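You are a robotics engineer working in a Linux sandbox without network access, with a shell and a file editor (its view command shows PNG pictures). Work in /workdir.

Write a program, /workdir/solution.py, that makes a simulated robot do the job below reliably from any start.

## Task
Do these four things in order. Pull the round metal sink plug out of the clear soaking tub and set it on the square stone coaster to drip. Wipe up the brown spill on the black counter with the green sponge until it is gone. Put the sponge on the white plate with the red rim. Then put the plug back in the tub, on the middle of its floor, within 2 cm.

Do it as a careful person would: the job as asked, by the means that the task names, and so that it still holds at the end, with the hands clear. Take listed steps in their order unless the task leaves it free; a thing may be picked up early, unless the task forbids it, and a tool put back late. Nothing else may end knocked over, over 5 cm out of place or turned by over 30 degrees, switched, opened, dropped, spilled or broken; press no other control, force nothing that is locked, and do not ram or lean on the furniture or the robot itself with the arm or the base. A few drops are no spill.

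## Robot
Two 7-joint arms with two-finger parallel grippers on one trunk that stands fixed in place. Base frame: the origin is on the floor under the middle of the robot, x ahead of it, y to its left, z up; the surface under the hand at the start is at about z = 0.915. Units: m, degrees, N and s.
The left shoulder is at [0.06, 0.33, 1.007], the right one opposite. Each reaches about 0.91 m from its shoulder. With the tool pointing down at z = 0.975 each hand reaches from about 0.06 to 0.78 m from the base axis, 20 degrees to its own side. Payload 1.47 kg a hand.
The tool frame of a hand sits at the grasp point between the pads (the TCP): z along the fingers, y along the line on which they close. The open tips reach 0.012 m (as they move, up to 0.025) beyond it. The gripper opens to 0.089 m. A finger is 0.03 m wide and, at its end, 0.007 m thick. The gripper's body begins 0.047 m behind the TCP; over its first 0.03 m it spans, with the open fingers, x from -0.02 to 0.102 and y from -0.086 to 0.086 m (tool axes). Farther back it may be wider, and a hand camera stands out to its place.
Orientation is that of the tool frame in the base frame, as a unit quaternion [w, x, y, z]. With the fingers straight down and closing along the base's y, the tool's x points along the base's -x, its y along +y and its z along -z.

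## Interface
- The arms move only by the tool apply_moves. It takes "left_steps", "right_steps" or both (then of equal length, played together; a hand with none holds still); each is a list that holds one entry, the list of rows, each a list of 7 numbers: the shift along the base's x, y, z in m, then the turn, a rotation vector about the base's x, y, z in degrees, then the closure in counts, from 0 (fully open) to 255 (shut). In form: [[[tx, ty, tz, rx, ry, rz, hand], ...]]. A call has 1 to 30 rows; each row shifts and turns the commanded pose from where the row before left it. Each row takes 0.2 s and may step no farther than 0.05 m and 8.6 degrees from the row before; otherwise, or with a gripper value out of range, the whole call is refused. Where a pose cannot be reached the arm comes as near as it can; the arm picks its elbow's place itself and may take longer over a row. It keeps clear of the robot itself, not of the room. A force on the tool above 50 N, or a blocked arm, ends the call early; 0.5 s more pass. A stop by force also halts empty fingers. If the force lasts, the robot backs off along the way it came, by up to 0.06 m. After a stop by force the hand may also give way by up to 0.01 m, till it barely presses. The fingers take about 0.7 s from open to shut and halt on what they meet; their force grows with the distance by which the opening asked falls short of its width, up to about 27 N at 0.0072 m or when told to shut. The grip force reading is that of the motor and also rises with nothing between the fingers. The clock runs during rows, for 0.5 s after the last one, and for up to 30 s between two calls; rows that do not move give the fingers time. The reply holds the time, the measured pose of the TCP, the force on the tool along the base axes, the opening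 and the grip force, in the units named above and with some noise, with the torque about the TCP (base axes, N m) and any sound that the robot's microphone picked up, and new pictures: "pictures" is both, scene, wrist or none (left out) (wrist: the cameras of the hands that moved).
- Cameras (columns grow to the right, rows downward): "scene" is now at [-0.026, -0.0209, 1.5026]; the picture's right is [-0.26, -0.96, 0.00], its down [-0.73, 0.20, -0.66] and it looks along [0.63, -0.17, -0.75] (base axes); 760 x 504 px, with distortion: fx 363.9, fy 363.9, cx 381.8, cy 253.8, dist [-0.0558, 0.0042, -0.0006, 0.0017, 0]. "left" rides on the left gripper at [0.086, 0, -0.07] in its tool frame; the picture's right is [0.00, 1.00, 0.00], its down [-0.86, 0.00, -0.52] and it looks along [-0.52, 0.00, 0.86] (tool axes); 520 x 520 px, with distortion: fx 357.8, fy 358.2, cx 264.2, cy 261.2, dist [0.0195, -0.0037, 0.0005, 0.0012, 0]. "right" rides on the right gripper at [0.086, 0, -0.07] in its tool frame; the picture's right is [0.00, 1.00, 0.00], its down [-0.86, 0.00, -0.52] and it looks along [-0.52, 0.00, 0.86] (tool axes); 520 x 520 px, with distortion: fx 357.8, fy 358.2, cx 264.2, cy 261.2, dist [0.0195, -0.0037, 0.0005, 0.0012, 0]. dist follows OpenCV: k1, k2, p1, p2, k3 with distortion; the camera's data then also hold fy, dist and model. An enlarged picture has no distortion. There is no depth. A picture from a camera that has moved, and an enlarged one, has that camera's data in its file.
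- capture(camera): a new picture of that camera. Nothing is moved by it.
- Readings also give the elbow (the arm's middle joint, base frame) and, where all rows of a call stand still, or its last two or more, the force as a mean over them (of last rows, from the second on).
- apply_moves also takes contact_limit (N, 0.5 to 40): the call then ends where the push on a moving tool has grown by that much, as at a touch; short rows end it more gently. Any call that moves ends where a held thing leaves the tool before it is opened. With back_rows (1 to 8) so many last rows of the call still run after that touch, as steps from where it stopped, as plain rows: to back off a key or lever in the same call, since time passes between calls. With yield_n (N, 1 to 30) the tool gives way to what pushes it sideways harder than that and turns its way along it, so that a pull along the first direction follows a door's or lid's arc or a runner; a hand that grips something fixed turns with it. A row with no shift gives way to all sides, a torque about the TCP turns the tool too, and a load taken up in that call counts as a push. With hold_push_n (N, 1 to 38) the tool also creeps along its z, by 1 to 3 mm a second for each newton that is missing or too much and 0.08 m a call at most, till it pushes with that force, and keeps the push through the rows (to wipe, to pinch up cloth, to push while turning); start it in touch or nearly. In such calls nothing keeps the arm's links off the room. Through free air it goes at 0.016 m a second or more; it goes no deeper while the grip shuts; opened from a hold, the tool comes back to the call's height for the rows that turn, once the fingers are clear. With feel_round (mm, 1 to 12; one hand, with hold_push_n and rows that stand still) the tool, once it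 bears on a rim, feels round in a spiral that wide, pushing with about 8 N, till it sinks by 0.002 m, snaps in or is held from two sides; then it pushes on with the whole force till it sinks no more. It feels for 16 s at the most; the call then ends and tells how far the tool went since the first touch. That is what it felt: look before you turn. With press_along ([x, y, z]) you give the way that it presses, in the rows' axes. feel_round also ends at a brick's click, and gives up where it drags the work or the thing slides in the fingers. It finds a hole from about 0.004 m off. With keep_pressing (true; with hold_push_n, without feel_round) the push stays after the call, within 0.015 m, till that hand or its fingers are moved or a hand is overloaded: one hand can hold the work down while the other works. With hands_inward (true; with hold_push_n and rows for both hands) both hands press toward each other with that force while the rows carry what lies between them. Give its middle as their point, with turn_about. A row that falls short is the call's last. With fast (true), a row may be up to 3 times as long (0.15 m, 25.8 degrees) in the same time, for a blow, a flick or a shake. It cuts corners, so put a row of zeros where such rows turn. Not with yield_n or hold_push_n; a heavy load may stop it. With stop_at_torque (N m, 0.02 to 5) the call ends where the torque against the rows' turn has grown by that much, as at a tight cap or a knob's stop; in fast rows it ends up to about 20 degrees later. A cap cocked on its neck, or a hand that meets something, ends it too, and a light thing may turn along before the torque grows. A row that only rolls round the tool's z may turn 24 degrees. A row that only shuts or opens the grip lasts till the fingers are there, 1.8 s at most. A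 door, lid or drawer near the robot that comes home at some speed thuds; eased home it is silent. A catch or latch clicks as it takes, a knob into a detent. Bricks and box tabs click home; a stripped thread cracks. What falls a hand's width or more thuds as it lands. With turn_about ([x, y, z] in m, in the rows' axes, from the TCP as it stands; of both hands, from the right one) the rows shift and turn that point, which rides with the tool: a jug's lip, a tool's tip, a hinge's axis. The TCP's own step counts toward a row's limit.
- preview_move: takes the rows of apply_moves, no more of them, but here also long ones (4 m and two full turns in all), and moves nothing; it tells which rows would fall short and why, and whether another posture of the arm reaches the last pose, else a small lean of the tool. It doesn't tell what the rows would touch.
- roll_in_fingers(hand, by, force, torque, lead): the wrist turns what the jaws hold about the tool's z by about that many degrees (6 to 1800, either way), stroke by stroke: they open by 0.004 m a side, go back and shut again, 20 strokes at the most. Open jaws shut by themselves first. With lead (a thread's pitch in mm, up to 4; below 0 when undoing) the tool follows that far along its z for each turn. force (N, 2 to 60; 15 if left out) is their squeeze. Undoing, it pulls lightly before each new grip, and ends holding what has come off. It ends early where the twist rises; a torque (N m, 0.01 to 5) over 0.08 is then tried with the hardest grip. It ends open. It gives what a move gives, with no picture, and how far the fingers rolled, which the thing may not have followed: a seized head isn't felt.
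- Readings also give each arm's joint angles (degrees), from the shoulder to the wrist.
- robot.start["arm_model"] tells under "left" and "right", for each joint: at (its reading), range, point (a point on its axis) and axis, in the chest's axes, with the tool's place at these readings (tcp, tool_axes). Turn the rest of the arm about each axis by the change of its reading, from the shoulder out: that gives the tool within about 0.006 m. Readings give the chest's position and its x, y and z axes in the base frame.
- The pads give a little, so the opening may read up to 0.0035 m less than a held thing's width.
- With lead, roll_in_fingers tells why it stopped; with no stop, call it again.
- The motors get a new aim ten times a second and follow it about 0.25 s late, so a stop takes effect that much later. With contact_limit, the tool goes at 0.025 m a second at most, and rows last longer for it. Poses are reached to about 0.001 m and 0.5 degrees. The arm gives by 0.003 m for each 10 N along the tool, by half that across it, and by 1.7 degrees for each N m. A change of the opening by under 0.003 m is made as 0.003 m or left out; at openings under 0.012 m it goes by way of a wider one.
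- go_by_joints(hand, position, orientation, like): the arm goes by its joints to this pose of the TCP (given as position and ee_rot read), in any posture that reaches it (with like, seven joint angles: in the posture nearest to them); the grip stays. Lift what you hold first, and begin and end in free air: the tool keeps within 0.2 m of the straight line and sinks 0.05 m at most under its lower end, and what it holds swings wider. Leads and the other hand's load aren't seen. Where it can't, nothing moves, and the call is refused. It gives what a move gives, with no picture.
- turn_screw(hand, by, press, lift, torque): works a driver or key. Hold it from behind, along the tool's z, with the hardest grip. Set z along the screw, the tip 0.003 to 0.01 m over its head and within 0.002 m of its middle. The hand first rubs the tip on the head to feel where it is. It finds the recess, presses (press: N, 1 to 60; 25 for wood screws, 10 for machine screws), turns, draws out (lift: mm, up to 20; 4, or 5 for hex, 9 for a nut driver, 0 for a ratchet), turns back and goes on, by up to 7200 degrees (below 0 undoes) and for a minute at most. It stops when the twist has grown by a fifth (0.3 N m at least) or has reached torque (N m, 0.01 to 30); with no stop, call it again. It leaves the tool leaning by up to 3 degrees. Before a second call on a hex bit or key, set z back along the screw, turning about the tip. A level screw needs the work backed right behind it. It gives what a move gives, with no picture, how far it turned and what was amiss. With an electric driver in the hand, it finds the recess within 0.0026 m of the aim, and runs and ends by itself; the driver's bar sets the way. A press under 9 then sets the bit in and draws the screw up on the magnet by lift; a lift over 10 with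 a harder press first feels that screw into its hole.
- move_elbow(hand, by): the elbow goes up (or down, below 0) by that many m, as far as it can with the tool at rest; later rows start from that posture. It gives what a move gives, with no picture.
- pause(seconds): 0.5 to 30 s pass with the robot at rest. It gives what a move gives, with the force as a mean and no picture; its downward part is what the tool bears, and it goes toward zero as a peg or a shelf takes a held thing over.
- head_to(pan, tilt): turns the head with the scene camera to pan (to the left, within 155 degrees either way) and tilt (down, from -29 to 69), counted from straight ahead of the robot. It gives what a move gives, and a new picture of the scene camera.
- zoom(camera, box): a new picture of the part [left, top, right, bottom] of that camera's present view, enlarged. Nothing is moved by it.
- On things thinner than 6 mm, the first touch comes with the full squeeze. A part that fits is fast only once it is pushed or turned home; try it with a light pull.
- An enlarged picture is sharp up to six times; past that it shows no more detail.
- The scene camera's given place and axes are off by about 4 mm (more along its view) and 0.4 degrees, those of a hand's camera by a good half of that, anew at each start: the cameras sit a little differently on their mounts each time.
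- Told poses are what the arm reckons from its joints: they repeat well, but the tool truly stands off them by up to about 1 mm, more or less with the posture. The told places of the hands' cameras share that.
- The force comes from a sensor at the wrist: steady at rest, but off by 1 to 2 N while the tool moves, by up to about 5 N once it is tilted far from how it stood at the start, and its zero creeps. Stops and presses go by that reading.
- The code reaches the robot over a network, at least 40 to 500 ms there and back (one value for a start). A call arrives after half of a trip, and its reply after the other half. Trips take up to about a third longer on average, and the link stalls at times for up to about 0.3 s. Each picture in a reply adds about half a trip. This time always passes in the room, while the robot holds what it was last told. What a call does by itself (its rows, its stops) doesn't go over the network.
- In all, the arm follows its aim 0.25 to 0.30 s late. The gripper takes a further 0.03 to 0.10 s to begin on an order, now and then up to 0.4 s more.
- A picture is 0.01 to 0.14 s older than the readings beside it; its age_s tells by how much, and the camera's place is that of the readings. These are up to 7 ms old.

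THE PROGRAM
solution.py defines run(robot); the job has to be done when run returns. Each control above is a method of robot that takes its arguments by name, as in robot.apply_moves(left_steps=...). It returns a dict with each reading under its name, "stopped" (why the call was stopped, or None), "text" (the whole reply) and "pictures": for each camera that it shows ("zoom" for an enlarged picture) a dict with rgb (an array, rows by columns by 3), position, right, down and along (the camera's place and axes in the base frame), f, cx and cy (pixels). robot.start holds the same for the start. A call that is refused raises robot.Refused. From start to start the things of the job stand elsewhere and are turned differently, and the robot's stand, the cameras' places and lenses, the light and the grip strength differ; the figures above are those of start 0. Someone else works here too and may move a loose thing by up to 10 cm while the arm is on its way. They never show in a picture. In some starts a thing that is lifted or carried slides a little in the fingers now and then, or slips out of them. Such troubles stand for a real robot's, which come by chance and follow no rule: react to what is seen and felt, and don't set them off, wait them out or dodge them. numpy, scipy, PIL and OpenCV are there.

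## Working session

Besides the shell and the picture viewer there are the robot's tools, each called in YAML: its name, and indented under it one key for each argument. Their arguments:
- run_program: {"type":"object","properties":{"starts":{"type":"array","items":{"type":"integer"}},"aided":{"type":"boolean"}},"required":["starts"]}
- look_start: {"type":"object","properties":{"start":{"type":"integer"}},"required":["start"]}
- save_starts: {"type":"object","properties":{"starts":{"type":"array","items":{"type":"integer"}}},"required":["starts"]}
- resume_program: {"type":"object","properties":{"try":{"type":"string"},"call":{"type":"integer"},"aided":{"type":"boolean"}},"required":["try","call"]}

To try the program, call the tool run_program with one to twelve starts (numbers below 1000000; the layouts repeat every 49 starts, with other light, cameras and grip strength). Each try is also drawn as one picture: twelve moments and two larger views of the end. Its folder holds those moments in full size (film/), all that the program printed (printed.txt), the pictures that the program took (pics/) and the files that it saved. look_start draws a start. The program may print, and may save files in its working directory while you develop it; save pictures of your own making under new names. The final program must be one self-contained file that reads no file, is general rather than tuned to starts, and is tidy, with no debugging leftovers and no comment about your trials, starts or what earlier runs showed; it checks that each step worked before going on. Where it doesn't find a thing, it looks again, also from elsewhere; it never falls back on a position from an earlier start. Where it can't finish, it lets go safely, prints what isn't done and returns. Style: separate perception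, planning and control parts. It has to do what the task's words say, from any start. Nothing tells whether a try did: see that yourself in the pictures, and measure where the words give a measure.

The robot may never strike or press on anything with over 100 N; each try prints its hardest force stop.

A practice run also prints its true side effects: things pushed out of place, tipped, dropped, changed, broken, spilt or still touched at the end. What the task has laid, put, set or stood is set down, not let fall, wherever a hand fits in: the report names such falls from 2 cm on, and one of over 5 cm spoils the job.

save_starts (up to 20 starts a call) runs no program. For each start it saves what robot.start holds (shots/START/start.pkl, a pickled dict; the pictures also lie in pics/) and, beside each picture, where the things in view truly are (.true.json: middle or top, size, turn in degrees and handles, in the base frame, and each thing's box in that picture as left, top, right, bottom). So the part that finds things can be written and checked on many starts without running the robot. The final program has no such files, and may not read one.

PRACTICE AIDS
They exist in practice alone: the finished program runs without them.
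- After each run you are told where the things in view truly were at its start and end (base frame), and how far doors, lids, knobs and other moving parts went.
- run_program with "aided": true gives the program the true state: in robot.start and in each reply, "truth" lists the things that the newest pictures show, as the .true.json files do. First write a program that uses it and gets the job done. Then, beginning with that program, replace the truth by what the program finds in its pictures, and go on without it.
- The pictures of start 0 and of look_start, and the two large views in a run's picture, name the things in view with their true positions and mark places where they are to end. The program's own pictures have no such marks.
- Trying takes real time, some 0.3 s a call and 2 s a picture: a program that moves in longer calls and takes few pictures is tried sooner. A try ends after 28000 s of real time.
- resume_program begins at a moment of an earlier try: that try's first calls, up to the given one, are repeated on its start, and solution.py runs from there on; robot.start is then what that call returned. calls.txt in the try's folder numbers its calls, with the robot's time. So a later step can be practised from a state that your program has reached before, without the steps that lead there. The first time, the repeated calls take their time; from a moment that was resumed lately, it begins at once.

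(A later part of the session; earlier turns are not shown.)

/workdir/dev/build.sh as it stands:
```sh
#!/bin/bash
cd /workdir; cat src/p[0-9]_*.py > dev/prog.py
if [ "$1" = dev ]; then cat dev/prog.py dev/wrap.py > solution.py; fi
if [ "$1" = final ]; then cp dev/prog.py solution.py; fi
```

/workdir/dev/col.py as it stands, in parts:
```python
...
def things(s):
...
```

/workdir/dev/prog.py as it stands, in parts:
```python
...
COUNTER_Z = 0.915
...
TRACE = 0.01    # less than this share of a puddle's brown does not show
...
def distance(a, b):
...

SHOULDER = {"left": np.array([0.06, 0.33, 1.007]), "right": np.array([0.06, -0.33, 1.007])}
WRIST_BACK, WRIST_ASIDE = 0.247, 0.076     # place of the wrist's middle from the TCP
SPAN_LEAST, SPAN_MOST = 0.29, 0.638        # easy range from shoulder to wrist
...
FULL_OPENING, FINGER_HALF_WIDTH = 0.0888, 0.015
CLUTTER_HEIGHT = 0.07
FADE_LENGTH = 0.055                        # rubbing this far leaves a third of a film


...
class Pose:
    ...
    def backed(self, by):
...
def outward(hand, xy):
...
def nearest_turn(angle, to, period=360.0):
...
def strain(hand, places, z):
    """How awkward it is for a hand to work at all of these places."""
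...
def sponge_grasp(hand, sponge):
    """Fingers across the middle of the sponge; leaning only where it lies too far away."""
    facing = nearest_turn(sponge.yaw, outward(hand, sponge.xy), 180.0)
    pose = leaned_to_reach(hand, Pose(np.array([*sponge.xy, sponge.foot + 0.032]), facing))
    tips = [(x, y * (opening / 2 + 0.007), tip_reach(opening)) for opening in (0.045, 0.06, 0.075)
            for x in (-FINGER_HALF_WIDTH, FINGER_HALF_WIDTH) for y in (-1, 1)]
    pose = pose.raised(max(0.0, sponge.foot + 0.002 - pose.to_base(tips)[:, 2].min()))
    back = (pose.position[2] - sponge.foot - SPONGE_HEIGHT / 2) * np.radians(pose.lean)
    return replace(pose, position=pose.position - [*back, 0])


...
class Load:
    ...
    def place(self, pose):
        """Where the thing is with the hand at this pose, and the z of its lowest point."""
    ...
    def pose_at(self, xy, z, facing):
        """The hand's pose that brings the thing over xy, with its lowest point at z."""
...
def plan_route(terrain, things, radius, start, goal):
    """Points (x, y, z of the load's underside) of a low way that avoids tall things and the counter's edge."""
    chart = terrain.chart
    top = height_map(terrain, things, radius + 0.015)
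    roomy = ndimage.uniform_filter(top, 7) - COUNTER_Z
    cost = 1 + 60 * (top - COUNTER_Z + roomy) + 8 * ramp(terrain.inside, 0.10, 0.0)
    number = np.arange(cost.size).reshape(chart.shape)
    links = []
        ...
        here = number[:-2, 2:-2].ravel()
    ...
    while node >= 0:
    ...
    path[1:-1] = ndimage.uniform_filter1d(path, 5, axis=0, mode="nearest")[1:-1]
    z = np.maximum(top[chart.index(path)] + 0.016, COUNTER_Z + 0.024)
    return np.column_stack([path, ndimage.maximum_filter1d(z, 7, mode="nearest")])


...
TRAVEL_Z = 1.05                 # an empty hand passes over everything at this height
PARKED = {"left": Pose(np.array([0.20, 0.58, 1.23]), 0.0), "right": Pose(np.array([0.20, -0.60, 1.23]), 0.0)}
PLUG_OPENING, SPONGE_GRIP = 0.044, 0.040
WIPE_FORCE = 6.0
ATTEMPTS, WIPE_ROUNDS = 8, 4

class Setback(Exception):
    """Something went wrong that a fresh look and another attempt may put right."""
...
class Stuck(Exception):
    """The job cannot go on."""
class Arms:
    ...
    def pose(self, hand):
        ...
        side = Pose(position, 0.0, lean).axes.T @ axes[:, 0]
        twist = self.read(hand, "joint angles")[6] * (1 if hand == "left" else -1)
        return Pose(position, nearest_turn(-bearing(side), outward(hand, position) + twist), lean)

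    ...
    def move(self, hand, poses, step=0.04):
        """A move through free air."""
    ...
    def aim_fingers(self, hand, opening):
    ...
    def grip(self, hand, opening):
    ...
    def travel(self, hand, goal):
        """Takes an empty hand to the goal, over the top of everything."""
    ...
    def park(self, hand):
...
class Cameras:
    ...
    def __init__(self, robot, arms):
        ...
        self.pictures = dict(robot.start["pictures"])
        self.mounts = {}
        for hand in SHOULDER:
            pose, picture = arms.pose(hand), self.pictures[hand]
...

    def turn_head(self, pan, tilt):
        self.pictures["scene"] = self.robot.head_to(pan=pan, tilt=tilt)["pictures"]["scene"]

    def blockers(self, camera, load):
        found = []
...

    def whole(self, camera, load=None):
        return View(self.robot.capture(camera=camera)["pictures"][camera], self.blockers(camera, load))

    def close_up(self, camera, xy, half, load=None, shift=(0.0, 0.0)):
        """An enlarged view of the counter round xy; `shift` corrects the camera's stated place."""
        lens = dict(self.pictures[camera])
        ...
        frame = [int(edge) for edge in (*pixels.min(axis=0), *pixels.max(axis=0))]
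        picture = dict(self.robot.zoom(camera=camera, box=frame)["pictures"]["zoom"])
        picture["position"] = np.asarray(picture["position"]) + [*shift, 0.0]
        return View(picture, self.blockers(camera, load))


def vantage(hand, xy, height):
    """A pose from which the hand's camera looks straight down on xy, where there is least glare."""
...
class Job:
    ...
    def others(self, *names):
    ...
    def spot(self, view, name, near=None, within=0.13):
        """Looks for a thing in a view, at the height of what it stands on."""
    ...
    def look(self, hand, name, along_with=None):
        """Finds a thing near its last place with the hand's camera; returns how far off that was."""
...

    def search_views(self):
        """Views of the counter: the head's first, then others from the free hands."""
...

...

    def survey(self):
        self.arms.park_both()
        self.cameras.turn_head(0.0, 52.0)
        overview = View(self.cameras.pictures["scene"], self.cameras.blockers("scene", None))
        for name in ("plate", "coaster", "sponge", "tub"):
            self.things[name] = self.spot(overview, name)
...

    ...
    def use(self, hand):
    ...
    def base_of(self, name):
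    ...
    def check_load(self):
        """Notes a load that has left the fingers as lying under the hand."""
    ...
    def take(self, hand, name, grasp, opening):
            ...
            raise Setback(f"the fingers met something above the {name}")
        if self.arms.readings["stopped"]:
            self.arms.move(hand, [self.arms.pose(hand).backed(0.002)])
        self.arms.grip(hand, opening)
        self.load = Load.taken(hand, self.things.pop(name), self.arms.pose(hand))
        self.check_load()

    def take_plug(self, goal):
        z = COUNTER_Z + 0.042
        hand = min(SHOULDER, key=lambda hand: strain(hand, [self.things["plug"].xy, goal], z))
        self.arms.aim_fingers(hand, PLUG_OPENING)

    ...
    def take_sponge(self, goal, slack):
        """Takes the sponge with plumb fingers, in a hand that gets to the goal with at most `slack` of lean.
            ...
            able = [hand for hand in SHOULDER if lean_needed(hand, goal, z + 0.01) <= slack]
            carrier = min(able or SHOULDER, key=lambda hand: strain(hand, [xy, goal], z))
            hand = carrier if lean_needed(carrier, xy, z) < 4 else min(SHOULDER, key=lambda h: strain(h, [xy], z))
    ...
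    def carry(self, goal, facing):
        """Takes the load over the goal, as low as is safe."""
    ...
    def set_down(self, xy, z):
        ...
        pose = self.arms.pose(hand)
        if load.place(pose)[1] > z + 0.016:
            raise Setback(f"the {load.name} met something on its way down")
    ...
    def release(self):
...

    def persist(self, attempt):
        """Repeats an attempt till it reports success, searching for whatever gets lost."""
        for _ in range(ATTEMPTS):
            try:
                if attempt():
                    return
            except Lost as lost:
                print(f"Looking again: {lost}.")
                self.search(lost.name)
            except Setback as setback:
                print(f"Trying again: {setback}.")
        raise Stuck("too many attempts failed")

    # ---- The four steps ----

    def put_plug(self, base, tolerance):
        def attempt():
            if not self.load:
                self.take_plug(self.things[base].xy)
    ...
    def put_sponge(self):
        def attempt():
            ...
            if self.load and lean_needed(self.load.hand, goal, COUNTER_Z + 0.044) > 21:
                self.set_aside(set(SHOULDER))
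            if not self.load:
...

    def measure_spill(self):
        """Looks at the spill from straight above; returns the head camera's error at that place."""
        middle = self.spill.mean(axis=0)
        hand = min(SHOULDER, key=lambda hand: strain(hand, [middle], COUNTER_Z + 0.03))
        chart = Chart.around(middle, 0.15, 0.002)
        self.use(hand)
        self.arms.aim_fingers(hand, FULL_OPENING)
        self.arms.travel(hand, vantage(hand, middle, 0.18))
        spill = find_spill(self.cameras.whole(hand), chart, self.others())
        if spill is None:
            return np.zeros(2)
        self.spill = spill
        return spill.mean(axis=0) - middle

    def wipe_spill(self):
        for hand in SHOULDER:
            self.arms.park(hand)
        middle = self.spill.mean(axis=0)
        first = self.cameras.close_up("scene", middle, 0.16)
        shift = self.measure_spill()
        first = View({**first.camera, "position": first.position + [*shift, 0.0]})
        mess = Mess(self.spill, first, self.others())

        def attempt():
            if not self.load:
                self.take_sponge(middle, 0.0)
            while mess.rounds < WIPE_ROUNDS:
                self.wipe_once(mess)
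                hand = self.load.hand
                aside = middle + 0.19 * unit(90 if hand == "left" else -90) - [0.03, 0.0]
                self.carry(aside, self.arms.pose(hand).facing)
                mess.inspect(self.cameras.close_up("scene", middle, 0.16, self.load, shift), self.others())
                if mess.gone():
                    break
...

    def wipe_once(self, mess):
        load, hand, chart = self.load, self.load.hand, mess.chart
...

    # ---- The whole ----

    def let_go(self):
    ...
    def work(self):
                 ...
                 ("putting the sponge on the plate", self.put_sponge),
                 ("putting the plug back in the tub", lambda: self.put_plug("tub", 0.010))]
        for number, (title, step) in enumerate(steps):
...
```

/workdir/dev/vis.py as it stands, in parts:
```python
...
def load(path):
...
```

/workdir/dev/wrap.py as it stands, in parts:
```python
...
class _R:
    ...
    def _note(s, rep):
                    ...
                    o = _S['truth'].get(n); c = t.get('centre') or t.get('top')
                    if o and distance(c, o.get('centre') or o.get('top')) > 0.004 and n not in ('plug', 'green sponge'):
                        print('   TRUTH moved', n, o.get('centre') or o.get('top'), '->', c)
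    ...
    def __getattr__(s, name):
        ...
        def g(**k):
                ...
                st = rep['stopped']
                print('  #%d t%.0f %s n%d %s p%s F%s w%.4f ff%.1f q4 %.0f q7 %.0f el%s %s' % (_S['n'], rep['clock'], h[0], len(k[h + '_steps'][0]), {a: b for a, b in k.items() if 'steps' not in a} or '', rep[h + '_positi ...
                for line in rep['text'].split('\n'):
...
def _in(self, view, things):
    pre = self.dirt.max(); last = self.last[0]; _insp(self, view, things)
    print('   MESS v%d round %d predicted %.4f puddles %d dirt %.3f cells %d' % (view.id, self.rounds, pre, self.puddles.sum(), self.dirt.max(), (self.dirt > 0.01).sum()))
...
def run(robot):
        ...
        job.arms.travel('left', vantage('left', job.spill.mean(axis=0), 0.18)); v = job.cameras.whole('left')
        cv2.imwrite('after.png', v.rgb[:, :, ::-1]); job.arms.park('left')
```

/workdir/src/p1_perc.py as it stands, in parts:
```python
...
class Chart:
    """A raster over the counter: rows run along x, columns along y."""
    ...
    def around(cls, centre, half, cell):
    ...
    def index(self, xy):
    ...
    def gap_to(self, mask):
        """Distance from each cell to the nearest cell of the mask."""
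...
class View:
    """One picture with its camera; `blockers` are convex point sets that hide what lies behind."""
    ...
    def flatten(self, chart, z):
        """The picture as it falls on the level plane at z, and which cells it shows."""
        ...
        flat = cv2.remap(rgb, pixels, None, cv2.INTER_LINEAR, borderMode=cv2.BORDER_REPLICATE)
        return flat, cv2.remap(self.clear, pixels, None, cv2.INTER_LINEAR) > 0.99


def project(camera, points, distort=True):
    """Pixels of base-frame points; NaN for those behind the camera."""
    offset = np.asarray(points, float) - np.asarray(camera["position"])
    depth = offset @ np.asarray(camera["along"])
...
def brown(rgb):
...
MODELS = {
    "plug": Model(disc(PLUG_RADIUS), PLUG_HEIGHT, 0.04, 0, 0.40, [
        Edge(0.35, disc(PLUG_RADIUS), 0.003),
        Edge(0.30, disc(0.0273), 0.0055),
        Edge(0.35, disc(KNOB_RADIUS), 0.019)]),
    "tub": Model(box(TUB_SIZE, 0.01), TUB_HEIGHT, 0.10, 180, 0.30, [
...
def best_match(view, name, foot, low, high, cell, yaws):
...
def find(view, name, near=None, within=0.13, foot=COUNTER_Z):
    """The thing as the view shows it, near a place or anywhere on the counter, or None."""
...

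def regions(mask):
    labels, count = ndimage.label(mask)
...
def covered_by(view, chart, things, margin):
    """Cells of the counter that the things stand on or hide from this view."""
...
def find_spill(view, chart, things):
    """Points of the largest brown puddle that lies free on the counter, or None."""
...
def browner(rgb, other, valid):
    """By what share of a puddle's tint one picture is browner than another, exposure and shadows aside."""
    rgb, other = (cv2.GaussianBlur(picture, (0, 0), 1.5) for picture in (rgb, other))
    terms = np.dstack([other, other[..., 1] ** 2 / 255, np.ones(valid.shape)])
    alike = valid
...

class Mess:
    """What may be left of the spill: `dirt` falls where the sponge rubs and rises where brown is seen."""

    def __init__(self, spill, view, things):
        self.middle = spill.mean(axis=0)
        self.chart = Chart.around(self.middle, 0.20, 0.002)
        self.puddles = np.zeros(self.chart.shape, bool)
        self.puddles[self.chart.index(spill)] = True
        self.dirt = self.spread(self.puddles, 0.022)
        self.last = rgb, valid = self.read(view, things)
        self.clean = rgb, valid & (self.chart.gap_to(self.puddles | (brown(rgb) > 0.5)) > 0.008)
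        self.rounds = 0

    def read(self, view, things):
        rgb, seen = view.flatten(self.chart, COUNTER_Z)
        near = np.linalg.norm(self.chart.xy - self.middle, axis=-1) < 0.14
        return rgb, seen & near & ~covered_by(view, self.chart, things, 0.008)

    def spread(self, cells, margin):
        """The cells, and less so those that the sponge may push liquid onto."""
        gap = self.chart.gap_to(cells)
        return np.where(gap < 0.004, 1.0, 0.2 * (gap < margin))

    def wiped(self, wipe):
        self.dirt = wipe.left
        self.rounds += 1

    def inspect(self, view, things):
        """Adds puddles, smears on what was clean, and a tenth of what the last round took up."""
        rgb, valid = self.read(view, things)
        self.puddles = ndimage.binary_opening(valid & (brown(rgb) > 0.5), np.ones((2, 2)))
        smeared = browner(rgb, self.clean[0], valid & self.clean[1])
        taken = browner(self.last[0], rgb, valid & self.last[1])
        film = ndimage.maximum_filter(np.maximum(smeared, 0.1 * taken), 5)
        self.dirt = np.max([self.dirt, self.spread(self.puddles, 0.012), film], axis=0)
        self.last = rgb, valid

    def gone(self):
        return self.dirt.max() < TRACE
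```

View /workdir/dev/m1.png

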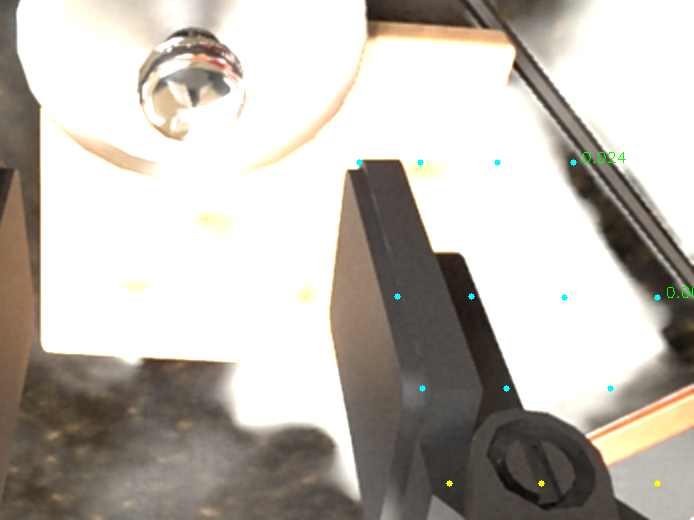

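```bash
cd /workdir; python3 - <<'E'
def sub(path, pairs):
    s=open(path).read()
    for a,b in pairs:
        assert s.count(a)==1,(path,a,s.count(a))
        s=s.replace(a,b)
    open(path,'w').write(s)
def between(path,a,b,new):
    s=open(path).read(); i=s.index(a); j=s.index(b,i) if b else len(s)
    open(path,'w').write(s[:i]+new+s[j:])
P1,P2,P3='src/p1_perc.py','src/p2_plan.py','src/p3_ctrl.py'
sub(P1,[('''        return flat, cv2.remap(self.clear, pixels, None, cv2.INTER_LINEAR) > 0.99
''','''        return flat, cv2.remap(self.clear, pixels, None, cv2.INTER_LINEAR) > 0.99

    def shows(self, thing):
        chart = Chart.around(thing.xy, MODELS[thing.name].radius, 0.005)
        return self.flatten(chart, thing.foot)[1][thing.gap(chart.xy) < 0].mean() > 0.8
'''),
('''def regions(mask):''','''def find_moved(view, last):
    """The thing at a new place, if the view fits that clearly better than its last place; else None."""
    if not view.shows(last):
        return None
    stayed = best_match(view, last.name, last.foot, last.xy - 0.003, last.xy + 0.003, 0.0015, [last.yaw])
    thing = find(view, last.name, last.xy, foot=last.foot)
    return thing if thing and thing.score > stayed.score + 0.1 else None


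def regions(mask):''')])
between(P1,'class Mess:',None,'''class Mess:
    """What may be left of the spill: `dirt` falls where the sponge rubs and rises where brown is seen."""

    def __init__(self, spill):
        self.middle = spill.mean(axis=0)
        self.chart = Chart.around(self.middle, 0.20, 0.002)
        self.puddles = np.zeros(self.chart.shape, bool)
        self.puddles[self.chart.index(spill)] = True
        self.dirt = self.spread(self.puddles, 0.022)
        self.clean = self.last = None
        self.rounds = 0

    def area(self, cells):
        return cells.sum() * self.chart.cell ** 2

    def spread(self, cells, margin):
        """The cells, and less so those that the sponge may push liquid onto."""
        gap = self.chart.gap_to(cells)
        return np.where(gap < 0.004, 1.0, 0.2 * (gap < margin))

    def wiped(self, wipe):
        self.dirt = wipe.left
        self.rounds += 1

    def inspect(self, view, things):
        """Adds puddles, smears on what was clean, and a tenth of what the last round took up."""
        rgb, seen = view.flatten(self.chart, COUNTER_Z)
        near = np.linalg.norm(self.chart.xy - self.middle, axis=-1) < 0.14
        valid = seen & near & ~covered_by(view, self.chart, things, 0.010)
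        self.puddles = ndimage.binary_opening(valid & (brown(rgb) > 0.5), np.ones((2, 2)))
        self.dirt = np.maximum(self.dirt, self.spread(self.puddles, 0.012))
        if self.last is None:
            self.clean = rgb, valid & (self.chart.gap_to(self.puddles) > 0.008)
        else:
            smeared = browner(rgb, self.clean[0], valid & self.clean[1])
            taken = browner(self.last[0], rgb, valid & self.last[1])
            self.dirt = np.maximum(self.dirt, ndimage.maximum_filter(np.maximum(smeared, 0.1 * taken), 5))
        self.last = rgb, valid

    def gone(self):
        return not self.puddles.any() and self.area(self.dirt > TRACE) < 1e-4
''')
sub(P1,[('''    rgb, other = (cv2.GaussianBlur(picture, (0, 0), 1.5) for picture in (rgb, other))
    terms''','''    if valid.sum() < 200:
        return np.zeros(valid.shape)
    rgb, other = (cv2.GaussianBlur(picture, (0, 0), 1.5) for picture in (rgb, other))
    terms''')])
sub(P2,[('''    z = np.maximum(top[chart.index(path)] + 0.016, COUNTER_Z + 0.024)
    return np.column_stack([path, ndimage.maximum_filter1d(z, 7, mode="nearest")])''',
'''    z = top[chart.index(path)] + CARRY_GAP
    return np.column_stack([path, ndimage.maximum_filter1d(z, 11, mode="nearest")])'''),
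('CLUTTER_HEIGHT = 0.07\n','CLUTTER_HEIGHT = 0.07\nCARRY_GAP = 0.024                          # under a load; enough for it to sag in the fingers\n'),
('''    """Fingers across the middle of the sponge; leaning only where it lies too far away."""
    facing = nearest_turn(sponge.yaw, outward(hand, sponge.xy), 180.0)''',
'''    """Fingers across the middle of the sponge, the camera rather to the arm's own side; leaning only to reach."""
    facing = nearest_turn(sponge.yaw, outward(hand, sponge.xy) + 30 * SIDE[hand], 180.0)'''),
('SHOULDER = {"left": np.array([0.06, 0.33, 1.007]), "right": np.array([0.06, -0.33, 1.007])}\n',
 'SIDE = {"left": 1, "right": -1}\nSHOULDER = {hand: np.array([0.06, 0.33 * side, 1.007]) for hand, side in SIDE.items()}\n')])
sub(P3,[('PLUG_OPENING, SPONGE_GRIP = 0.044, 0.040','PLUG_OPENING, SPONGE_GRIP = 0.040, 0.040'),
('ATTEMPTS, WIPE_ROUNDS = 8, 4','ATTEMPTS, WIPE_ROUNDS = 8, 6'),
('[6] * (1 if hand == "left" else -1)','[6] * SIDE[hand]'),
('''        self.mounts = {}
''','''        self.head_error = np.zeros(3)
        self.mounts = {}
'''),
('''    def whole(self, camera, load=None):
        return View(self.robot.capture(camera=camera)["pictures"][camera], self.blockers(camera, load))

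    def close_up(self, camera, xy, half, load=None, shift=(0.0, 0.0)):
        """An enlarged view of the counter round xy; `shift` corrects the camera's stated place."""''',
'''    def view(self, camera, picture, load):
        if camera == "scene":
            picture = {**picture, "position": picture["position"] - self.head_error}
        return View(picture, self.blockers(camera, load))

    def whole(self, camera, load=None):
        return self.view(camera, self.robot.capture(camera=camera)["pictures"][camera], load)

    def close_up(self, camera, xy, half, load=None):
        """An enlarged view of the counter round xy."""'''),
('''        picture = dict(self.robot.zoom(camera=camera, box=frame)["pictures"]["zoom"])
        picture["position"] = np.asarray(picture["position"]) + [*shift, 0.0]
        return View(picture, self.blockers(camera, load))
''','''        return self.view(camera, self.robot.zoom(camera=camera, box=frame)["pictures"]["zoom"], load)
'''),
('''        self.pictures["scene"] = self.robot.head_to(pan=pan, tilt=tilt)["pictures"]["scene"]
''','''        self.pictures["scene"] = self.robot.head_to(pan=pan, tilt=tilt)["pictures"]["scene"]
        return self.view("scene", self.pictures["scene"], None)
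'''),
('''        self.cameras.turn_head(0.0, 52.0)
        overview = View(self.cameras.pictures["scene"], self.cameras.blockers("scene", None))
''','''        overview = self.cameras.turn_head(0.0, 52.0)
'''),
('''        if self.arms.readings["stopped"]:
            self.arms.move(hand, [self.arms.pose(hand).backed(0.002)])
        self.arms.grip(hand, opening)
''','''        if self.arms.readings["stopped"]:
            self.arms.move(hand, [self.arms.pose(hand).backed(0.002)])
        if name == "sponge" and self.look(hand, name) > 0.010:
            raise Setback("the sponge does not lie between the fingers")
        self.arms.grip(hand, opening)
'''),
('load.place(pose)[1] > z + 0.016:','load.place(pose)[1] > z + 0.025:'),
('''        self.check_load()
        poses = [load.pose_at(xy, COUNTER_Z''','''        self.check_load()
        if load.place(self.arms.pose(hand))[1] > COUNTER_Z + 0.010:
            self.release()
            raise Setback("the sponge has sagged in the fingers")
        poses = [load.pose_at(xy, COUNTER_Z'''),
])
between(P3,'    def search_views(self):','    def survey(self):','''    def review(self):
        """Notes, from the head, which of the larger things have been moved; returns their names."""
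        view = self.cameras.whole("scene", self.load)
        moved = [thing for thing in (find_moved(view, last) for last in self.others("plug")) if thing]
        for thing in moved:
            if "plug" in self.things and self.base_of("plug") == thing.name:
                plug = self.things["plug"]
                self.things["plug"] = replace(plug, xy=plug.xy + thing.xy - self.things[thing.name].xy)
            self.things[thing.name] = thing
        return {thing.name for thing in moved}

    def clear_view(self):
        """Takes the hands out of the head's view of the counter; a load stays low over it."""
        for hand in SIDE:
            if self.load and self.load.hand == hand:
                x, y = self.spill.mean(axis=0)
                self.carry(np.array([x - 0.03, SIDE[hand] * (abs(y) + 0.19)]), self.arms.pose(hand).facing)
            else:
                self.arms.park(hand)

    def search_views(self, near=None):
        """Views of the counter: from above a thing's last place, from the head, then from the free hands."""
        if near is not None and not self.load:
            hand = min(SIDE, key=lambda hand: strain(hand, [near], TRAVEL_Z))
            self.use(hand)
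            self.arms.travel(hand, vantage(hand, near, 0.22))
            yield self.cameras.whole(hand)
        self.clear_view()
        yield self.cameras.whole("scene", self.load)
        for hand, side in SIDE.items():
            if not (self.load and self.load.hand == hand):
                for x, y in ((0.56, 0.10), (0.38, 0.10), (0.40, 0.32), (0.62, 0.30)):
                    self.arms.travel(hand, vantage(hand, np.array([x, side * y]), 0.26))
                    yield self.cameras.whole(hand, self.load)
                self.arms.park(hand)

    def search(self, name):
        """Looks over the whole counter for a thing."""
        last = self.things.get(name)
        for view in self.search_views(last and last.xy):
            thing = self.spot(view, name)
            if thing:
                self.things[name] = thing
                return
        raise Stuck(f"the {name} is nowhere to be seen")

''')
between(P3,'    def persist(self, attempt):','    # ---- The four steps','''    def persist(self, attempt):
        """Repeats an attempt till it reports success, searching for whatever gets lost."""
        missing = None
        for _ in range(ATTEMPTS):
            try:
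                if missing:
                    self.search(missing)
                    missing = None
                if attempt():
                    return
            except Lost as lost:
                print(f"Looking again: {lost}.")
                missing = lost.name
            except Setback as setback:
                print(f"Trying again: {setback}.")
        raise Stuck("too many attempts failed")

''')
between(P3,'    def measure_spill(self):','    def wipe_once(','''    def measure_spill(self):
        """Looks at the spill from straight above, which also shows the head camera's error there."""
        middle = self.spill.mean(axis=0)
        hand = min(SIDE, key=lambda hand: strain(hand, [middle], COUNTER_Z + 0.03))
        self.use(hand)
        self.arms.aim_fingers(hand, FULL_OPENING)
        self.arms.travel(hand, vantage(hand, middle, 0.18))
        spill = find_spill(self.cameras.whole(hand), Chart.around(middle, 0.15, 0.002), self.others())
        if spill is not None and distance(spill.mean(axis=0), middle) < 0.03:
            self.cameras.head_error[:2] += middle - spill.mean(axis=0)
            self.spill = spill
        return True

    def wipe_spill(self):
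        self.persist(self.measure_spill)
        mess = Mess(self.spill)

        def attempt():
            if not self.load:
                self.take_sponge(mess.middle, 0.0)
            while True:
                self.clear_view()
                self.review()
                mess.inspect(self.cameras.close_up("scene", mess.middle, 0.16, self.load), self.others())
                if mess.gone() or mess.rounds == WIPE_ROUNDS:
                    return True
                self.wipe_once(mess)

        self.persist(attempt)
        if mess.area(mess.puddles) > 2e-4:
            raise Stuck("some of the spill does not come off")

''')
sub(P3,[('''    # ---- The whole ----
''','''    def check_result(self):
        """A last look with the hands away; what has been moved since is put right."""
        self.clear_view()
        self.review()
        if distance(self.things["sponge"].xy, self.things["plate"].xy) > 0.04:
            self.put_sponge()

    # ---- The whole ----
'''),
('''lambda: self.put_plug("tub", 0.010))]''','''lambda: self.put_plug("tub", 0.010)),
                 ("checking the result", self.check_result)]''')])
s=open(P3).read().replace('for hand in SHOULDER','for hand in SIDE').replace('min(SHOULDER, key','min(SIDE, key').replace('able or SHOULDER','able or SIDE').replace('set(SHOULDER)','set(SIDE)'); open(P3,'w').write(s)
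# wrapper: log to a file
s=open('dev/wrap.py').read()
s=s.replace("_TN = {","import builtins as _b\n_LOG = open('log.txt', 'w', buffering=1)\ndef _log(*a): _b.print(*a, file=_LOG)\ndef print(*a): _log(*a); _b.print(*a) if not str(a[0]).startswith('Done') else None\n_TN = {")
s=s.replace("print('   ","_log('   ").replace("print('  #","_log('  #")
s=s.replace("cv2.imwrite('after.png', v.rgb[:, :, ::-1])","cv2.imwrite('after.png', v.rgb[:, :, ::-1].astype(np.uint8))")
s=s.replace("last = self.last[0]; ","")
s=s.replace("""                    if o and distance(c, o.get('centre') or o.get('top')) > 0.004 and n not in ('plug', 'green sponge'):""","""                    if o and distance(c, o.get('centre') or o.get('top')) > 0.004:""")
s=s.replace("_log('   TRUTH moved', n, o.get('centre') or o.get('top'), '->', c)","_log('   TRUTH moved' if n not in ('plug', 'green sponge') else '   truth', n, o.get('centre') or o.get('top'), '->', c, 'tilt', t.get('tilt'))")
open('dev/wrap.py','w').write(s)
E
dev/build.sh dev; python3 -c "
import ast;ast.parse(open('solution.py').read())"; python3 -m pyflakes dev/prog.py 2>&1 | head
```

```text
python3.13: No module named pyflakes
```

```bash
cd /workdir; cat > dev/lint.py <<'E'
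import ast,builtins,sys,re
src=open('/workdir/dev/prog.py').read(); t=ast.parse(src)
defined=set(dir(builtins)); used={}
for n in ast.walk(t):
    if isinstance(n,(ast.FunctionDef,ast.ClassDef)): defined.add(n.name)
    elif isinstance(n,ast.arg): defined.add(n.arg)
    elif isinstance(n,ast.alias): defined.add((n.asname or n.name).split('.')[0])
    elif isinstance(n,ast.ExceptHandler) and n.name: defined.add(n.name)
    elif isinstance(n,ast.Name):
        if isinstance(n.ctx,ast.Store): defined.add(n.id)
        else: used[n.id]=n.lineno
print('undefined',{k:v for k,v in used.items() if k not in defined})
attrs={n.attr for n in ast.walk(t) if isinstance(n,ast.Attribute)}
print('unused',[n for n in defined if n not in used and n not in attrs and n not in dir(builtins) and not n.startswith('_')])
meth={n.name for n in ast.walk(t) if isinstance(n,ast.FunctionDef)}|{n.attr for n in ast.walk(t) if isinstance(n,ast.Attribute) and isinstance(n.ctx,ast.Store)}|{n.target.id for n in ast.walk(t) if isinstance(n,ast.AnnAssign)}
print('odd attrs',sorted({a for a in re.findall(r'(?:self|arms|cameras|mess|load)\.(\w+)',src) if a not in meth}))
print('long',[i+1 for i,l in enumerate(src.split('\n')) if len(l)>120], len(src.split('\n')),'lines')
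E
python3 dev/lint.py
cat > dev/rep.py <<'E'
"""Short report on a batch of runs: python3 dev/rep.py 009"""
import sys,glob,re,os
for d in sorted(glob.glob('/workdir/runs/%s_*'%sys.argv[1]),key=lambda d:int(d.split('start')[-1])):
    f=d+'/log.txt'
    if not os.path.exists(f): print(d,'no log'); continue
    L=open(f).read().split('\n'); low={}
    for l in L:
        m=re.search(r'FIND v(\d+) (\w+) near (.*?) foot.*score (\S+)',l)
        if m and m[3]!='None': low[m[2]]=min(low.get(m[2],(9,0)),(float(m[4]),int(m[1])))
    print('==',os.path.basename(d),'rounds',sum('WIPE' in l for l in L),' '.join('%s %.2f(v%d)'%(k[:3],*v) for k,v in low.items()))
    for l in L:
        e=re.search(r'err \[(-?\d+), (-?\d+)\] *$',l)
        if re.search(r'MISS|TRUTH|NOTE|STOP|again|Not done|TILT [1-9]\d|INJECT|REVIEW|could not',l) or (e and max(abs(int(e[1])),abs(int(e[2])))>22): print('  ',l.strip()[:int(sys.argv[2]) if len(sys.argv)>2 else 170])
E
cat >> dev/wrap.py <<'E'

_fm = find_moved
def find_moved(view, last):
    t = _fm(view, last)
    if t: _log('   REVIEW v%d %s %s -> %s' % (view.id, last.name, np.round(last.xy, 3), np.round(t.xy, 3)))
    return t
E
dev/build.sh dev
```

```text
undefined {}
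unused ['run']
odd attrs []
long [] 1253 lines
```

run_program:
  starts: [0,1,2,3,5,10,14,17,18,20,25,26]
  aided: true

```text
start 0: the program ran to its end; ended at 226 s after 85 calls; force stops 0; side effects: none; picture: runs/009_start0/film.png
truly, at the start (base frame, m): plug middle [0.639, 0.07, 0.932], turned -90.0 degrees; travertine coaster middle [0.344, 0.127, 0.919], turned -8.0 degrees; green sponge middle [0.68, 0.28, 0.93]; side plate middle [0.321, -0.147, 0.925], turned 28.0 degrees; soak tub top [0.639, 0.07, 0.919], turned -90.0 degrees; soaking tub middle [0.639, 0.07, 0.945], turned -90.0 degrees; nut dish middle [0.679, -0.16, 0.938], turned -90.0 degrees; pecan in its shell middle [0.545, -0.335, 0.931], turned -90.0 degrees; pecan in its shell middle [0.545, -0.367, 0.931], turned -83.0 degrees
truly, at the end (base frame, m): plug middle [0.639, 0.071, 0.932], turned -93.0 degrees; travertine coaster middle [0.344, 0.123, 0.919], turned -11.0 degrees; green sponge middle [0.318, -0.146, 0.936]; side plate middle [0.321, -0.147, 0.925], turned 28.0 degrees; soak tub top [0.639, 0.07, 0.919], turned -90.0 degrees
truly, parts that move: citrus press lever turns from 0 (shut) to 92 (open) degrees: 0 at the start, 0 to 0 on the way, 0 at the end; pecan cracker lever turns from 0 (shut) to 92 (open) degrees: 0 at the start, 0 to 0 on the way, 0 at the end

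start 1: the program ran to its end; ended at 193 s after 86 calls; force stops 0; side effects: none; picture: runs/009_start1/film.png
truly, at the start (base frame, m): plug middle [0.633, 0.02, 0.932], turned -90.0 degrees; travertine coaster middle [0.343, 0.053, 0.919], turned -67.0 degrees; green sponge middle [0.68, 0.23, 0.93]; side plate middle [0.421, -0.178, 0.925], turned 49.0 degrees; soak tub top [0.633, 0.02, 0.919], turned -90.0 degrees; soaking tub middle [0.633, 0.02, 0.945], turned -90.0 degrees; nut dish middle [0.673, -0.21, 0.938], turned -90.0 degrees; pecan in its shell middle [0.545, -0.385, 0.931], turned -90.0 degrees; pecan in its shell middle [0.545, -0.417, 0.931], turned -83.0 degrees
truly, at the end (base frame, m): plug middle [0.636, 0.019, 0.932], turned -90.0 degrees; travertine coaster middle [0.344, 0.053, 0.919], turned -67.0 degrees; green sponge middle [0.425, -0.183, 0.936]; side plate middle [0.421, -0.178, 0.925], turned 49.0 degrees; soak tub top [0.633, 0.02, 0.919], turned -90.0 degrees
truly, parts that move: citrus press lever turns from 0 (shut) to 92 (open) degrees: 0 at the start, 0 to 0 on the way, 0 at the end; pecan cracker lever turns from 0 (shut) to 92 (open) degrees: 0 at the start, 0 to 0 on the way, 0 at the end

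start 2: the program ran to its end; ended at 281 s after 132 calls; force stops 0; side effects: none; picture: runs/009_start2/film.png
truly, at the start (base frame, m): plug middle [0.652, 0.02, 0.932], turned -90.0 degrees; travertine coaster middle [0.448, 0.091, 0.919], turned 69.0 degrees; green sponge middle [0.78, 0.23, 0.93]; side plate middle [0.477, -0.226, 0.925], turned 4.0 degrees; soaking tub middle [0.652, 0.02, 0.945], turned -90.0 degrees; nut dish middle [0.692, -0.21, 0.938], turned -90.0 degrees; pecan in its shell middle [0.645, -0.385, 0.931], turned -90.0 degrees
truly, at the end (base frame, m): plug middle [0.649, 0.018, 0.932], turned -100.0 degrees; travertine coaster middle [0.448, 0.083, 0.919], turned 63.0 degrees; green sponge middle [0.476, -0.23, 0.936]; side plate middle [0.477, -0.226, 0.925], turned 4.0 degrees; soak tub top [0.652, 0.02, 0.919], turned -90.0 degrees
truly, parts that move: citrus press lever turns from 0 (shut) to 92 (open) degrees: 0 at the start, 0 to 0 on the way, 0 at the end
Trying again: the plug is not in the fingers.
Trying again: the plug is not in the fingers.
Trying again: the plug is not in the fingers.
Trying again: the plug is not in the fingers.

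start 3: the program ran to its end; ended at 202 s after 80 calls; force stops 0; side effects: none; picture: runs/009_start3/film.png
truly, at the start (base frame, m): plug middle [0.652, 0.02, 0.932], turned -90.0 degrees; travertine coaster middle [0.273, 0.199, 0.919], turned 29.0 degrees; green sponge middle [0.73, 0.23, 0.93]; side plate middle [0.466, -0.224, 0.925], turned 88.0 degrees; soak tub top [0.652, 0.02, 0.919], turned -90.0 degrees; soaking tub middle [0.652, 0.02, 0.945], turned -90.0 degrees; nut dish middle [0.692, -0.21, 0.938], turned -90.0 degrees; pecan in its shell middle [0.595, -0.385, 0.931], turned -90.0 degrees; pecan in its shell middle [0.595, -0.417, 0.931], turned -83.0 degrees
truly, at the end (base frame, m): plug middle [0.654, 0.021, 0.932], turned -85.0 degrees; travertine coaster middle [0.273, 0.199, 0.919], turned 29.0 degrees; green sponge middle [0.467, -0.227, 0.936]; side plate middle [0.466, -0.224, 0.925], turned 88.0 degrees; soak tub top [0.652, 0.02, 0.919], turned -90.0 degrees
truly, parts that move: citrus press lever turns from 0 (shut) to 92 (open) degrees: 0 at the start, 0 to 0 on the way, 0 at the end

start 5: the program ran to its end; ended at 210 s after 86 calls; force stops 0; side effects: none; picture: runs/009_start5/film.png
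truly, at the start (base frame, m): plug middle [0.55, -0.041, 0.932], turned -90.0 degrees; travertine coaster middle [0.341, 0.001, 0.919], turned 151.0 degrees; green sponge middle [0.73, 0.23, 0.93]; side plate middle [0.362, -0.358, 0.925], turned -146.0 degrees; soak tub top [0.55, -0.041, 0.919], turned -90.0 degrees; soaking tub middle [0.55, -0.041, 0.945], turned -90.0 degrees; nut dish middle [0.59, -0.271, 0.938], turned -90.0 degrees; pecan in its shell middle [0.595, -0.385, 0.931], turned -90.0 degrees; pecan in its shell middle [0.595, -0.417, 0.931], turned -83.0 degrees
truly, at the end (base frame, m): plug middle [0.549, -0.041, 0.932], turned -91.0 degrees; travertine coaster middle [0.341, 0.001, 0.919], turned 151.0 degrees; green sponge middle [0.361, -0.356, 0.936]; side plate middle [0.362, -0.358, 0.925], turned -146.0 degrees; soak tub top [0.55, -0.041, 0.919], turned -90.0 degrees
truly, parts that move: citrus press lever turns from 0 (shut) to 92 (open) degrees: 0 at the start, 0 to 0 on the way, 0 at the end

start 10: the program ran to its end; ended at 331 s after 113 calls; force stops 0; side effects: none; picture: runs/009_start10/film.png
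truly, at the start (base frame, m): plug middle [0.633, 0.07, 0.932], turned -90.0 degrees; travertine coaster middle [0.331, 0.155, 0.919], turned 124.0 degrees; green sponge middle [0.68, 0.28, 0.93]; side plate middle [0.278, -0.132, 0.925], turned 120.0 degrees; soak tub top [0.633, 0.07, 0.919], turned -90.0 degrees; pecan in its shell middle [0.545, -0.527, 0.931], turned -94.0 degrees; pecan in its shell middle [0.545, -0.495, 0.931], turned -94.0 degrees; pecan in its shell middle [0.545, -0.559, 0.931], turned -82.0 degrees; pecan in its shell middle [0.545, -0.463, 0.931], turned -82.0 degrees; pecan in its shell middle [0.545, -0.431, 0.931], turned -92.0 degrees; pecan in its shell middle [0.545, -0.399, 0.931], turned -96.0 degrees; pecan in its shell middle [0.545, -0.367, 0.931], turned -83.0 degrees; wooden fruit tray middle [0.6, -0.45, 0.932], turned -90.0 degrees; orange half middle [0.635, -0.531, 0.939], turned -90.0 degrees; pecan in its shell middle [0.545, -0.335, 0.931], turned -90.0 degrees; orange half middle [0.635, -0.443, 0.939], turned -90.0 degrees
truly, at the end (base frame, m): plug middle [0.634, 0.067, 0.932], turned -93.0 degrees; travertine coaster middle [0.331, 0.155, 0.919], turned 124.0 degrees; green sponge middle [0.279, -0.135, 0.936]; side plate middle [0.278, -0.132, 0.925], turned 120.0 degrees; soak tub top [0.633, 0.07, 0.919], turned -90.0 degrees
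truly, parts that move: citrus press lever turns from 0 (shut) to 92 (open) degrees: 0 at the start, 0 to 0 on the way, 0 at the end; pecan cracker lever turns from 0 (shut) to 92 (open) degrees: 0 at the start, 0 to 0 on the way, 0 at the end

start 14: the program ran to its end; ended at 209 s after 99 calls; force stops 0; side effects: none; picture: runs/009_start14/film.png
truly, at the start (base frame, m): plug middle [0.537, 0.02, 0.932], turned -90.0 degrees; travertine coaster middle [0.34, 0.081, 0.919], turned 6.0 degrees; green sponge middle [0.78, 0.23, 0.93]; side plate middle [0.375, -0.207, 0.925], turned 10.0 degrees; soak tub top [0.537, 0.02, 0.919], turned -90.0 degrees; soaking tub middle [0.537, 0.02, 0.945], turned -90.0 degrees; nut dish middle [0.577, -0.21, 0.938], turned -90.0 degrees; pecan in its shell middle [0.645, -0.385, 0.931], turned -90.0 degrees
truly, at the end (base frame, m): plug middle [0.535, 0.019, 0.932], turned -90.0 degrees; travertine coaster middle [0.34, 0.081, 0.919], turned 6.0 degrees; green sponge middle [0.374, -0.209, 0.936]; side plate middle [0.375, -0.207, 0.925], turned 10.0 degrees; soak tub top [0.537, 0.02, 0.919], turned -90.0 degrees
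truly, parts that move: citrus press lever turns from 0 (shut) to 92 (open) degrees: 0 at the start, 0 to 0 on the way, 0 at the end

start 17: the program ran to its end; ended at 203 s after 78 calls; force stops 0; side effects: none; picture: runs/009_start17/film.png
truly, at the start (base frame, m): plug middle [0.55, 0.056, 0.932], turned -90.0 degrees; travertine coaster middle [0.379, 0.018, 0.919], turned -6.0 degrees; green sponge middle [0.73, 0.23, 0.93]; side plate middle [0.293, -0.285, 0.925], turned -86.0 degrees; soak tub top [0.55, 0.056, 0.919], turned -90.0 degrees; soaking tub middle [0.55, 0.056, 0.945], turned -90.0 degrees; nut dish middle [0.59, -0.174, 0.938], turned -90.0 degrees
truly, at the end (base frame, m): plug middle [0.547, 0.053, 0.932], turned -94.0 degrees; travertine coaster middle [0.379, 0.018, 0.919], turned -6.0 degrees; green sponge middle [0.292, -0.286, 0.936]; side plate middle [0.293, -0.285, 0.925], turned -86.0 degrees; soak tub top [0.55, 0.056, 0.919], turned -90.0 degrees
truly, parts that move: citrus press lever turns from 0 (shut) to 92 (open) degrees: 0 at the start, 0 to 0 on the way, 0 at the end

start 18: the program ran to its end; ended at 182 s after 78 calls; force stops 0; side effects: none; picture: runs/009_start18/film.png
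truly, at the start (base frame, m): plug middle [0.624, 0.02, 0.932], turned -90.0 degrees; travertine coaster middle [0.343, 0.144, 0.919], turned -127.0 degrees; green sponge middle [0.73, 0.23, 0.93]; side plate middle [0.356, -0.146, 0.925], turned -146.0 degrees; soak tub top [0.624, 0.02, 0.919], turned -90.0 degrees; soaking tub middle [0.624, 0.02, 0.945], turned -90.0 degrees
truly, at the end (base frame, m): plug middle [0.625, 0.018, 0.932], turned -90.0 degrees; travertine coaster middle [0.343, 0.144, 0.919], turned -127.0 degrees; green sponge middle [0.363, -0.151, 0.936]; side plate middle [0.356, -0.146, 0.925], turned -146.0 degrees; soak tub top [0.624, 0.02, 0.919], turned -90.0 degrees
truly, parts that move: citrus press lever turns from 0 (shut) to 92 (open) degrees: 0 at the start, 0 to 0 on the way, 0 at the end

start 20: the program ran to its end; ended at 407 s after 130 calls; force stops 0; side effects: coaster was pushed out of place; picture: runs/009_start20/film.png
truly, at the start (base frame, m): plug middle [0.565, -0.03, 0.932], turned -90.0 degrees; travertine coaster middle [0.404, 0.086, 0.919], turned -22.0 degrees; green sponge middle [0.78, 0.18, 0.93]; side plate middle [0.386, -0.258, 0.925], turned 25.0 degrees; soak tub top [0.565, -0.03, 0.919], turned -90.0 degrees; soaking tub middle [0.565, -0.03, 0.945], turned -90.0 degrees; nut dish middle [0.605, -0.26, 0.938], turned -90.0 degrees
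truly, at the end (base frame, m): plug middle [0.563, -0.041, 0.932], turned -53.0 degrees; travertine coaster middle [0.351, 0.104, 0.919], turned 18.0 degrees; green sponge middle [0.383, -0.257, 0.936]; side plate middle [0.386, -0.258, 0.925], turned 25.0 degrees; soak tub top [0.566, -0.041, 0.919], turned -88.0 degrees
truly, parts that move: citrus press lever turns from 0 (shut) to 92 (open) degrees: 0 at the start, 0 to 0 on the way, 0 at the end

start 25: the program ran to its end; ended at 223 s after 92 calls; force stops 0; side effects: none; picture: runs/009_start25/film.png
truly, at the start (base frame, m): plug middle [0.5, -0.074, 0.932], turned -90.0 degrees; travertine coaster middle [0.232, 0.162, 0.919], turned -47.0 degrees; green sponge middle [0.68, 0.18, 0.93]; side plate middle [0.262, -0.257, 0.925], turned -95.0 degrees; soak tub top [0.5, -0.074, 0.919], turned -90.0 degrees; soaking tub middle [0.5, -0.074, 0.945], turned -90.0 degrees; nut dish middle [0.54, -0.304, 0.938], turned -90.0 degrees
truly, at the end (base frame, m): plug middle [0.502, -0.074, 0.932], turned -46.0 degrees; travertine coaster middle [0.232, 0.162, 0.919], turned -47.0 degrees; green sponge middle [0.263, -0.257, 0.936]; side plate middle [0.262, -0.257, 0.925], turned -95.0 degrees; soak tub top [0.5, -0.074, 0.919], turned -90.0 degrees
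truly, parts that move: citrus press lever turns from 0 (shut) to 92 (open) degrees: 0 at the start, 0 to 0 on the way, 0 at the end
Trying again: the plug is not in the fingers.

start 26: the program ran to its end; ended at 230 s after 91 calls; force stops 0; side effects: none; picture: runs/009_start26/film.png
truly, at the start (base frame, m): plug middle [0.556, 0.02, 0.932], turned -90.0 degrees; travertine coaster middle [0.319, 0.125, 0.919], turned -47.0 degrees; green sponge middle [0.78, 0.23, 0.93]; side plate middle [0.361, -0.333, 0.925], turned 86.0 degrees; soak tub top [0.556, 0.02, 0.919], turned -90.0 degrees; soaking tub middle [0.556, 0.02, 0.945], turned -90.0 degrees; nut dish middle [0.596, -0.21, 0.938], turned -90.0 degrees
truly, at the end (base frame, m): plug middle [0.556, 0.021, 0.932], turned -91.0 degrees; travertine coaster middle [0.319, 0.125, 0.919], turned -47.0 degrees; green sponge middle [0.362, -0.331, 0.936]; side plate middle [0.361, -0.333, 0.925], turned 86.0 degrees; soak tub top [0.556, 0.02, 0.919], turned -90.0 degrees
truly, parts that move: citrus press lever turns from 0 (shut) to 92 (open) degrees: 0 at the start, 0 to 0 on the way, 0 at the end
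```

```bash
cd /workdir; python3 dev/rep.py 009
```

```text
== 009_start0 rounds 3 tub 0.63(v13) plu 0.63(v6) coa 0.83(v11) spo 0.90(v8) pla 0.82(v11)
   REVIEW v13 coaster [0.344 0.128] -> [0.341 0.121]
== 009_start1 rounds 3 tub 0.67(v2) plu 0.56(v22) coa 0.82(v11) spo 0.73(v10) pla 0.69(v25)
   REVIEW v11 plate [ 0.43  -0.173] -> [ 0.428 -0.18 ]
   REVIEW v17 tub [0.635 0.026] -> [0.639 0.021]
== 009_start2 rounds 3 tub 0.69(v14) plu 0.61(v27) coa 0.78(v30) spo 0.76(v10) pla 0.76(v22)
   REVIEW v14 plate [ 0.474 -0.221] -> [ 0.474 -0.228]
   REVIEW v14 coaster [0.446 0.094] -> [0.443 0.085]
   TRUTH moved travertine coaster [0.448, 0.091, 0.919] -> [0.448, 0.083, 0.919] tilt 0
   REVIEW v18 coaster [0.443 0.085] -> [0.443 0.077]
   #87 t200 l n2  p[0.4488, 0.084, 0.9818] F[-0.1, 0.1, 0.0] w0.0000 ff21.4 q4 117 q7 -1 el[0.09, 0.31, 1.3] STOP stopped in row 2 (left hand): the held thing left the tool;
   Trying again: the plug is not in the fingers.
   #95 t212 l n2  p[0.4465, 0.0852, 0.9825] F[0.2, -0.1, -0.2] w0.0000 ff23.0 q4 118 q7 -1 el[0.09, 0.31, 1.3] STOP stopped in row 2 (left hand): the held thing left the too
   Trying again: the plug is not in the fingers.
   #104 t225 l n14  p[0.4511, 0.081, 0.9804] F[-0.1, 0.3, -0.4] w0.0000 ff22.1 q4 117 q7 -0 el[0.1, 0.31, 1.3] STOP stopped in row 1 (left hand): the held thing left the too
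   Trying again: the plug is not in the fingers.
   #112 t237 l n2  p[0.4449, 0.0823, 0.9822] F[0.1, -0.1, 0.3] w0.0000 ff22.2 q4 118 q7 -0 el[0.09, 0.31, 1.3] STOP stopped in row 2 (left hand): the held thing left the too
   Trying again: the plug is not in the fingers.
   REVIEW v36 coaster [0.446 0.085] -> [0.443 0.077]
== 009_start3 rounds 2 tub 0.68(v13) plu 0.59(v20) coa 0.92(v11) spo 0.88(v9) pla 0.75(v23)
   REVIEW v11 tub [0.657 0.022] -> [0.648 0.02 ]
   REVIEW v23 tub [0.656 0.022] -> [0.648 0.02 ]
   REVIEW v23 sponge [ 0.466 -0.225] -> [ 0.46  -0.224]
== 009_start5 rounds 3 tub 0.51(v25) plu 0.58(v2) coa 0.71(v11) spo 0.91(v8) pla 0.70(v25)
== 009_start10 rounds 6 tub 0.67(v2) plu 0.57(v6) coa 0.54(v6) spo 0.88(v9) pla 0.77(v25)
== 009_start14 rounds 3 tub 0.47(v14) plu 0.56(v2) coa 0.86(v16) spo 0.86(v13) pla 0.73(v28)
   REVIEW v14 coaster [0.34  0.083] -> [0.335 0.079]
   FIND v28 tub near [0.534, 0.021] foot 0.915 -> [0.511, 0.017] yaw 90 score 0.48 err [-26, -3]
== 009_start17 rounds 2 tub 0.48(v24) plu 0.49(v2) coa 0.66(v20) spo 0.92(v9) pla 0.78(v24)
   REVIEW v24 tub [0.547 0.057] -> [0.553 0.053]
== 009_start18 rounds 2 tub 0.71(v11) plu 0.57(v20) coa 0.84(v5) spo 0.77(v10) pla 0.69(v23)
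   REVIEW v11 tub [0.626 0.025] -> [0.631 0.018]
   REVIEW v23 tub [0.626 0.019] -> [0.631 0.018]
== 009_start20 rounds 6 tub 0.57(v34) plu 0.50(v2) coa 0.80(v16) spo 0.94(v11) pla 0.72(v28)
   REVIEW v14 plate [ 0.39  -0.254] -> [ 0.389 -0.277]
   REVIEW v14 coaster [0.407 0.086] -> [0.407 0.068]
   REVIEW v14 tub [ 0.566 -0.029] -> [ 0.57  -0.049]
   TRUTH moved travertine coaster [0.404, 0.086, 0.919] -> [0.356, 0.105, 0.919] tilt 0
   REVIEW v16 coaster [0.407 0.068] -> [0.358 0.086]
   TRUTH moved travertine coaster [0.356, 0.105, 0.919] -> [0.351, 0.104, 0.919] tilt 0
   TRUTH moved soak tub [0.565, -0.033, 0.919] -> [0.566, -0.039, 0.919] tilt None
   REVIEW v18 coaster [0.358 0.086] -> [0.353 0.086]
   REVIEW v18 tub [ 0.57  -0.049] -> [ 0.571 -0.057]
   REVIEW v34 plate [ 0.388 -0.258] -> [ 0.389 -0.277]
   REVIEW v34 coaster [0.353 0.104] -> [0.353 0.085]
   REVIEW v34 tub [ 0.567 -0.04 ] -> [ 0.571 -0.062]
   REVIEW v34 sponge [ 0.385 -0.258] -> [ 0.386 -0.274]
== 009_start25 rounds 2 tub 0.62(v11) plu 0.48(v2) coa 0.52(v19) spo 0.84(v8) pla 0.73(v17)
   REVIEW v11 coaster [0.233 0.163] -> [0.226 0.163]
   #69 t171 r n23  p[0.3297, 0.0463, 0.9721] F[0.0, -0.2, 0.3] w0.0000 ff22.0 q4 118 q7 -3 el[0.08, -0.29, 1.3] STOP stopped in row 9 (right hand): the held thing left the t
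   Trying again: the plug is not in the fingers.
   REVIEW v26 plate [ 0.262 -0.25 ] -> [ 0.262 -0.263]
   REVIEW v26 coaster [0.233 0.163] -> [0.226 0.163]
   REVIEW v26 tub [ 0.496 -0.069] -> [ 0.502 -0.08 ]
   REVIEW v26 sponge [ 0.264 -0.25 ] -> [ 0.26 -0.26]
== 009_start26 rounds 2 tub 0.49(v14) plu 0.56(v2) coa 0.85(v14) spo 0.91(v11) pla 0.80(v26)
```

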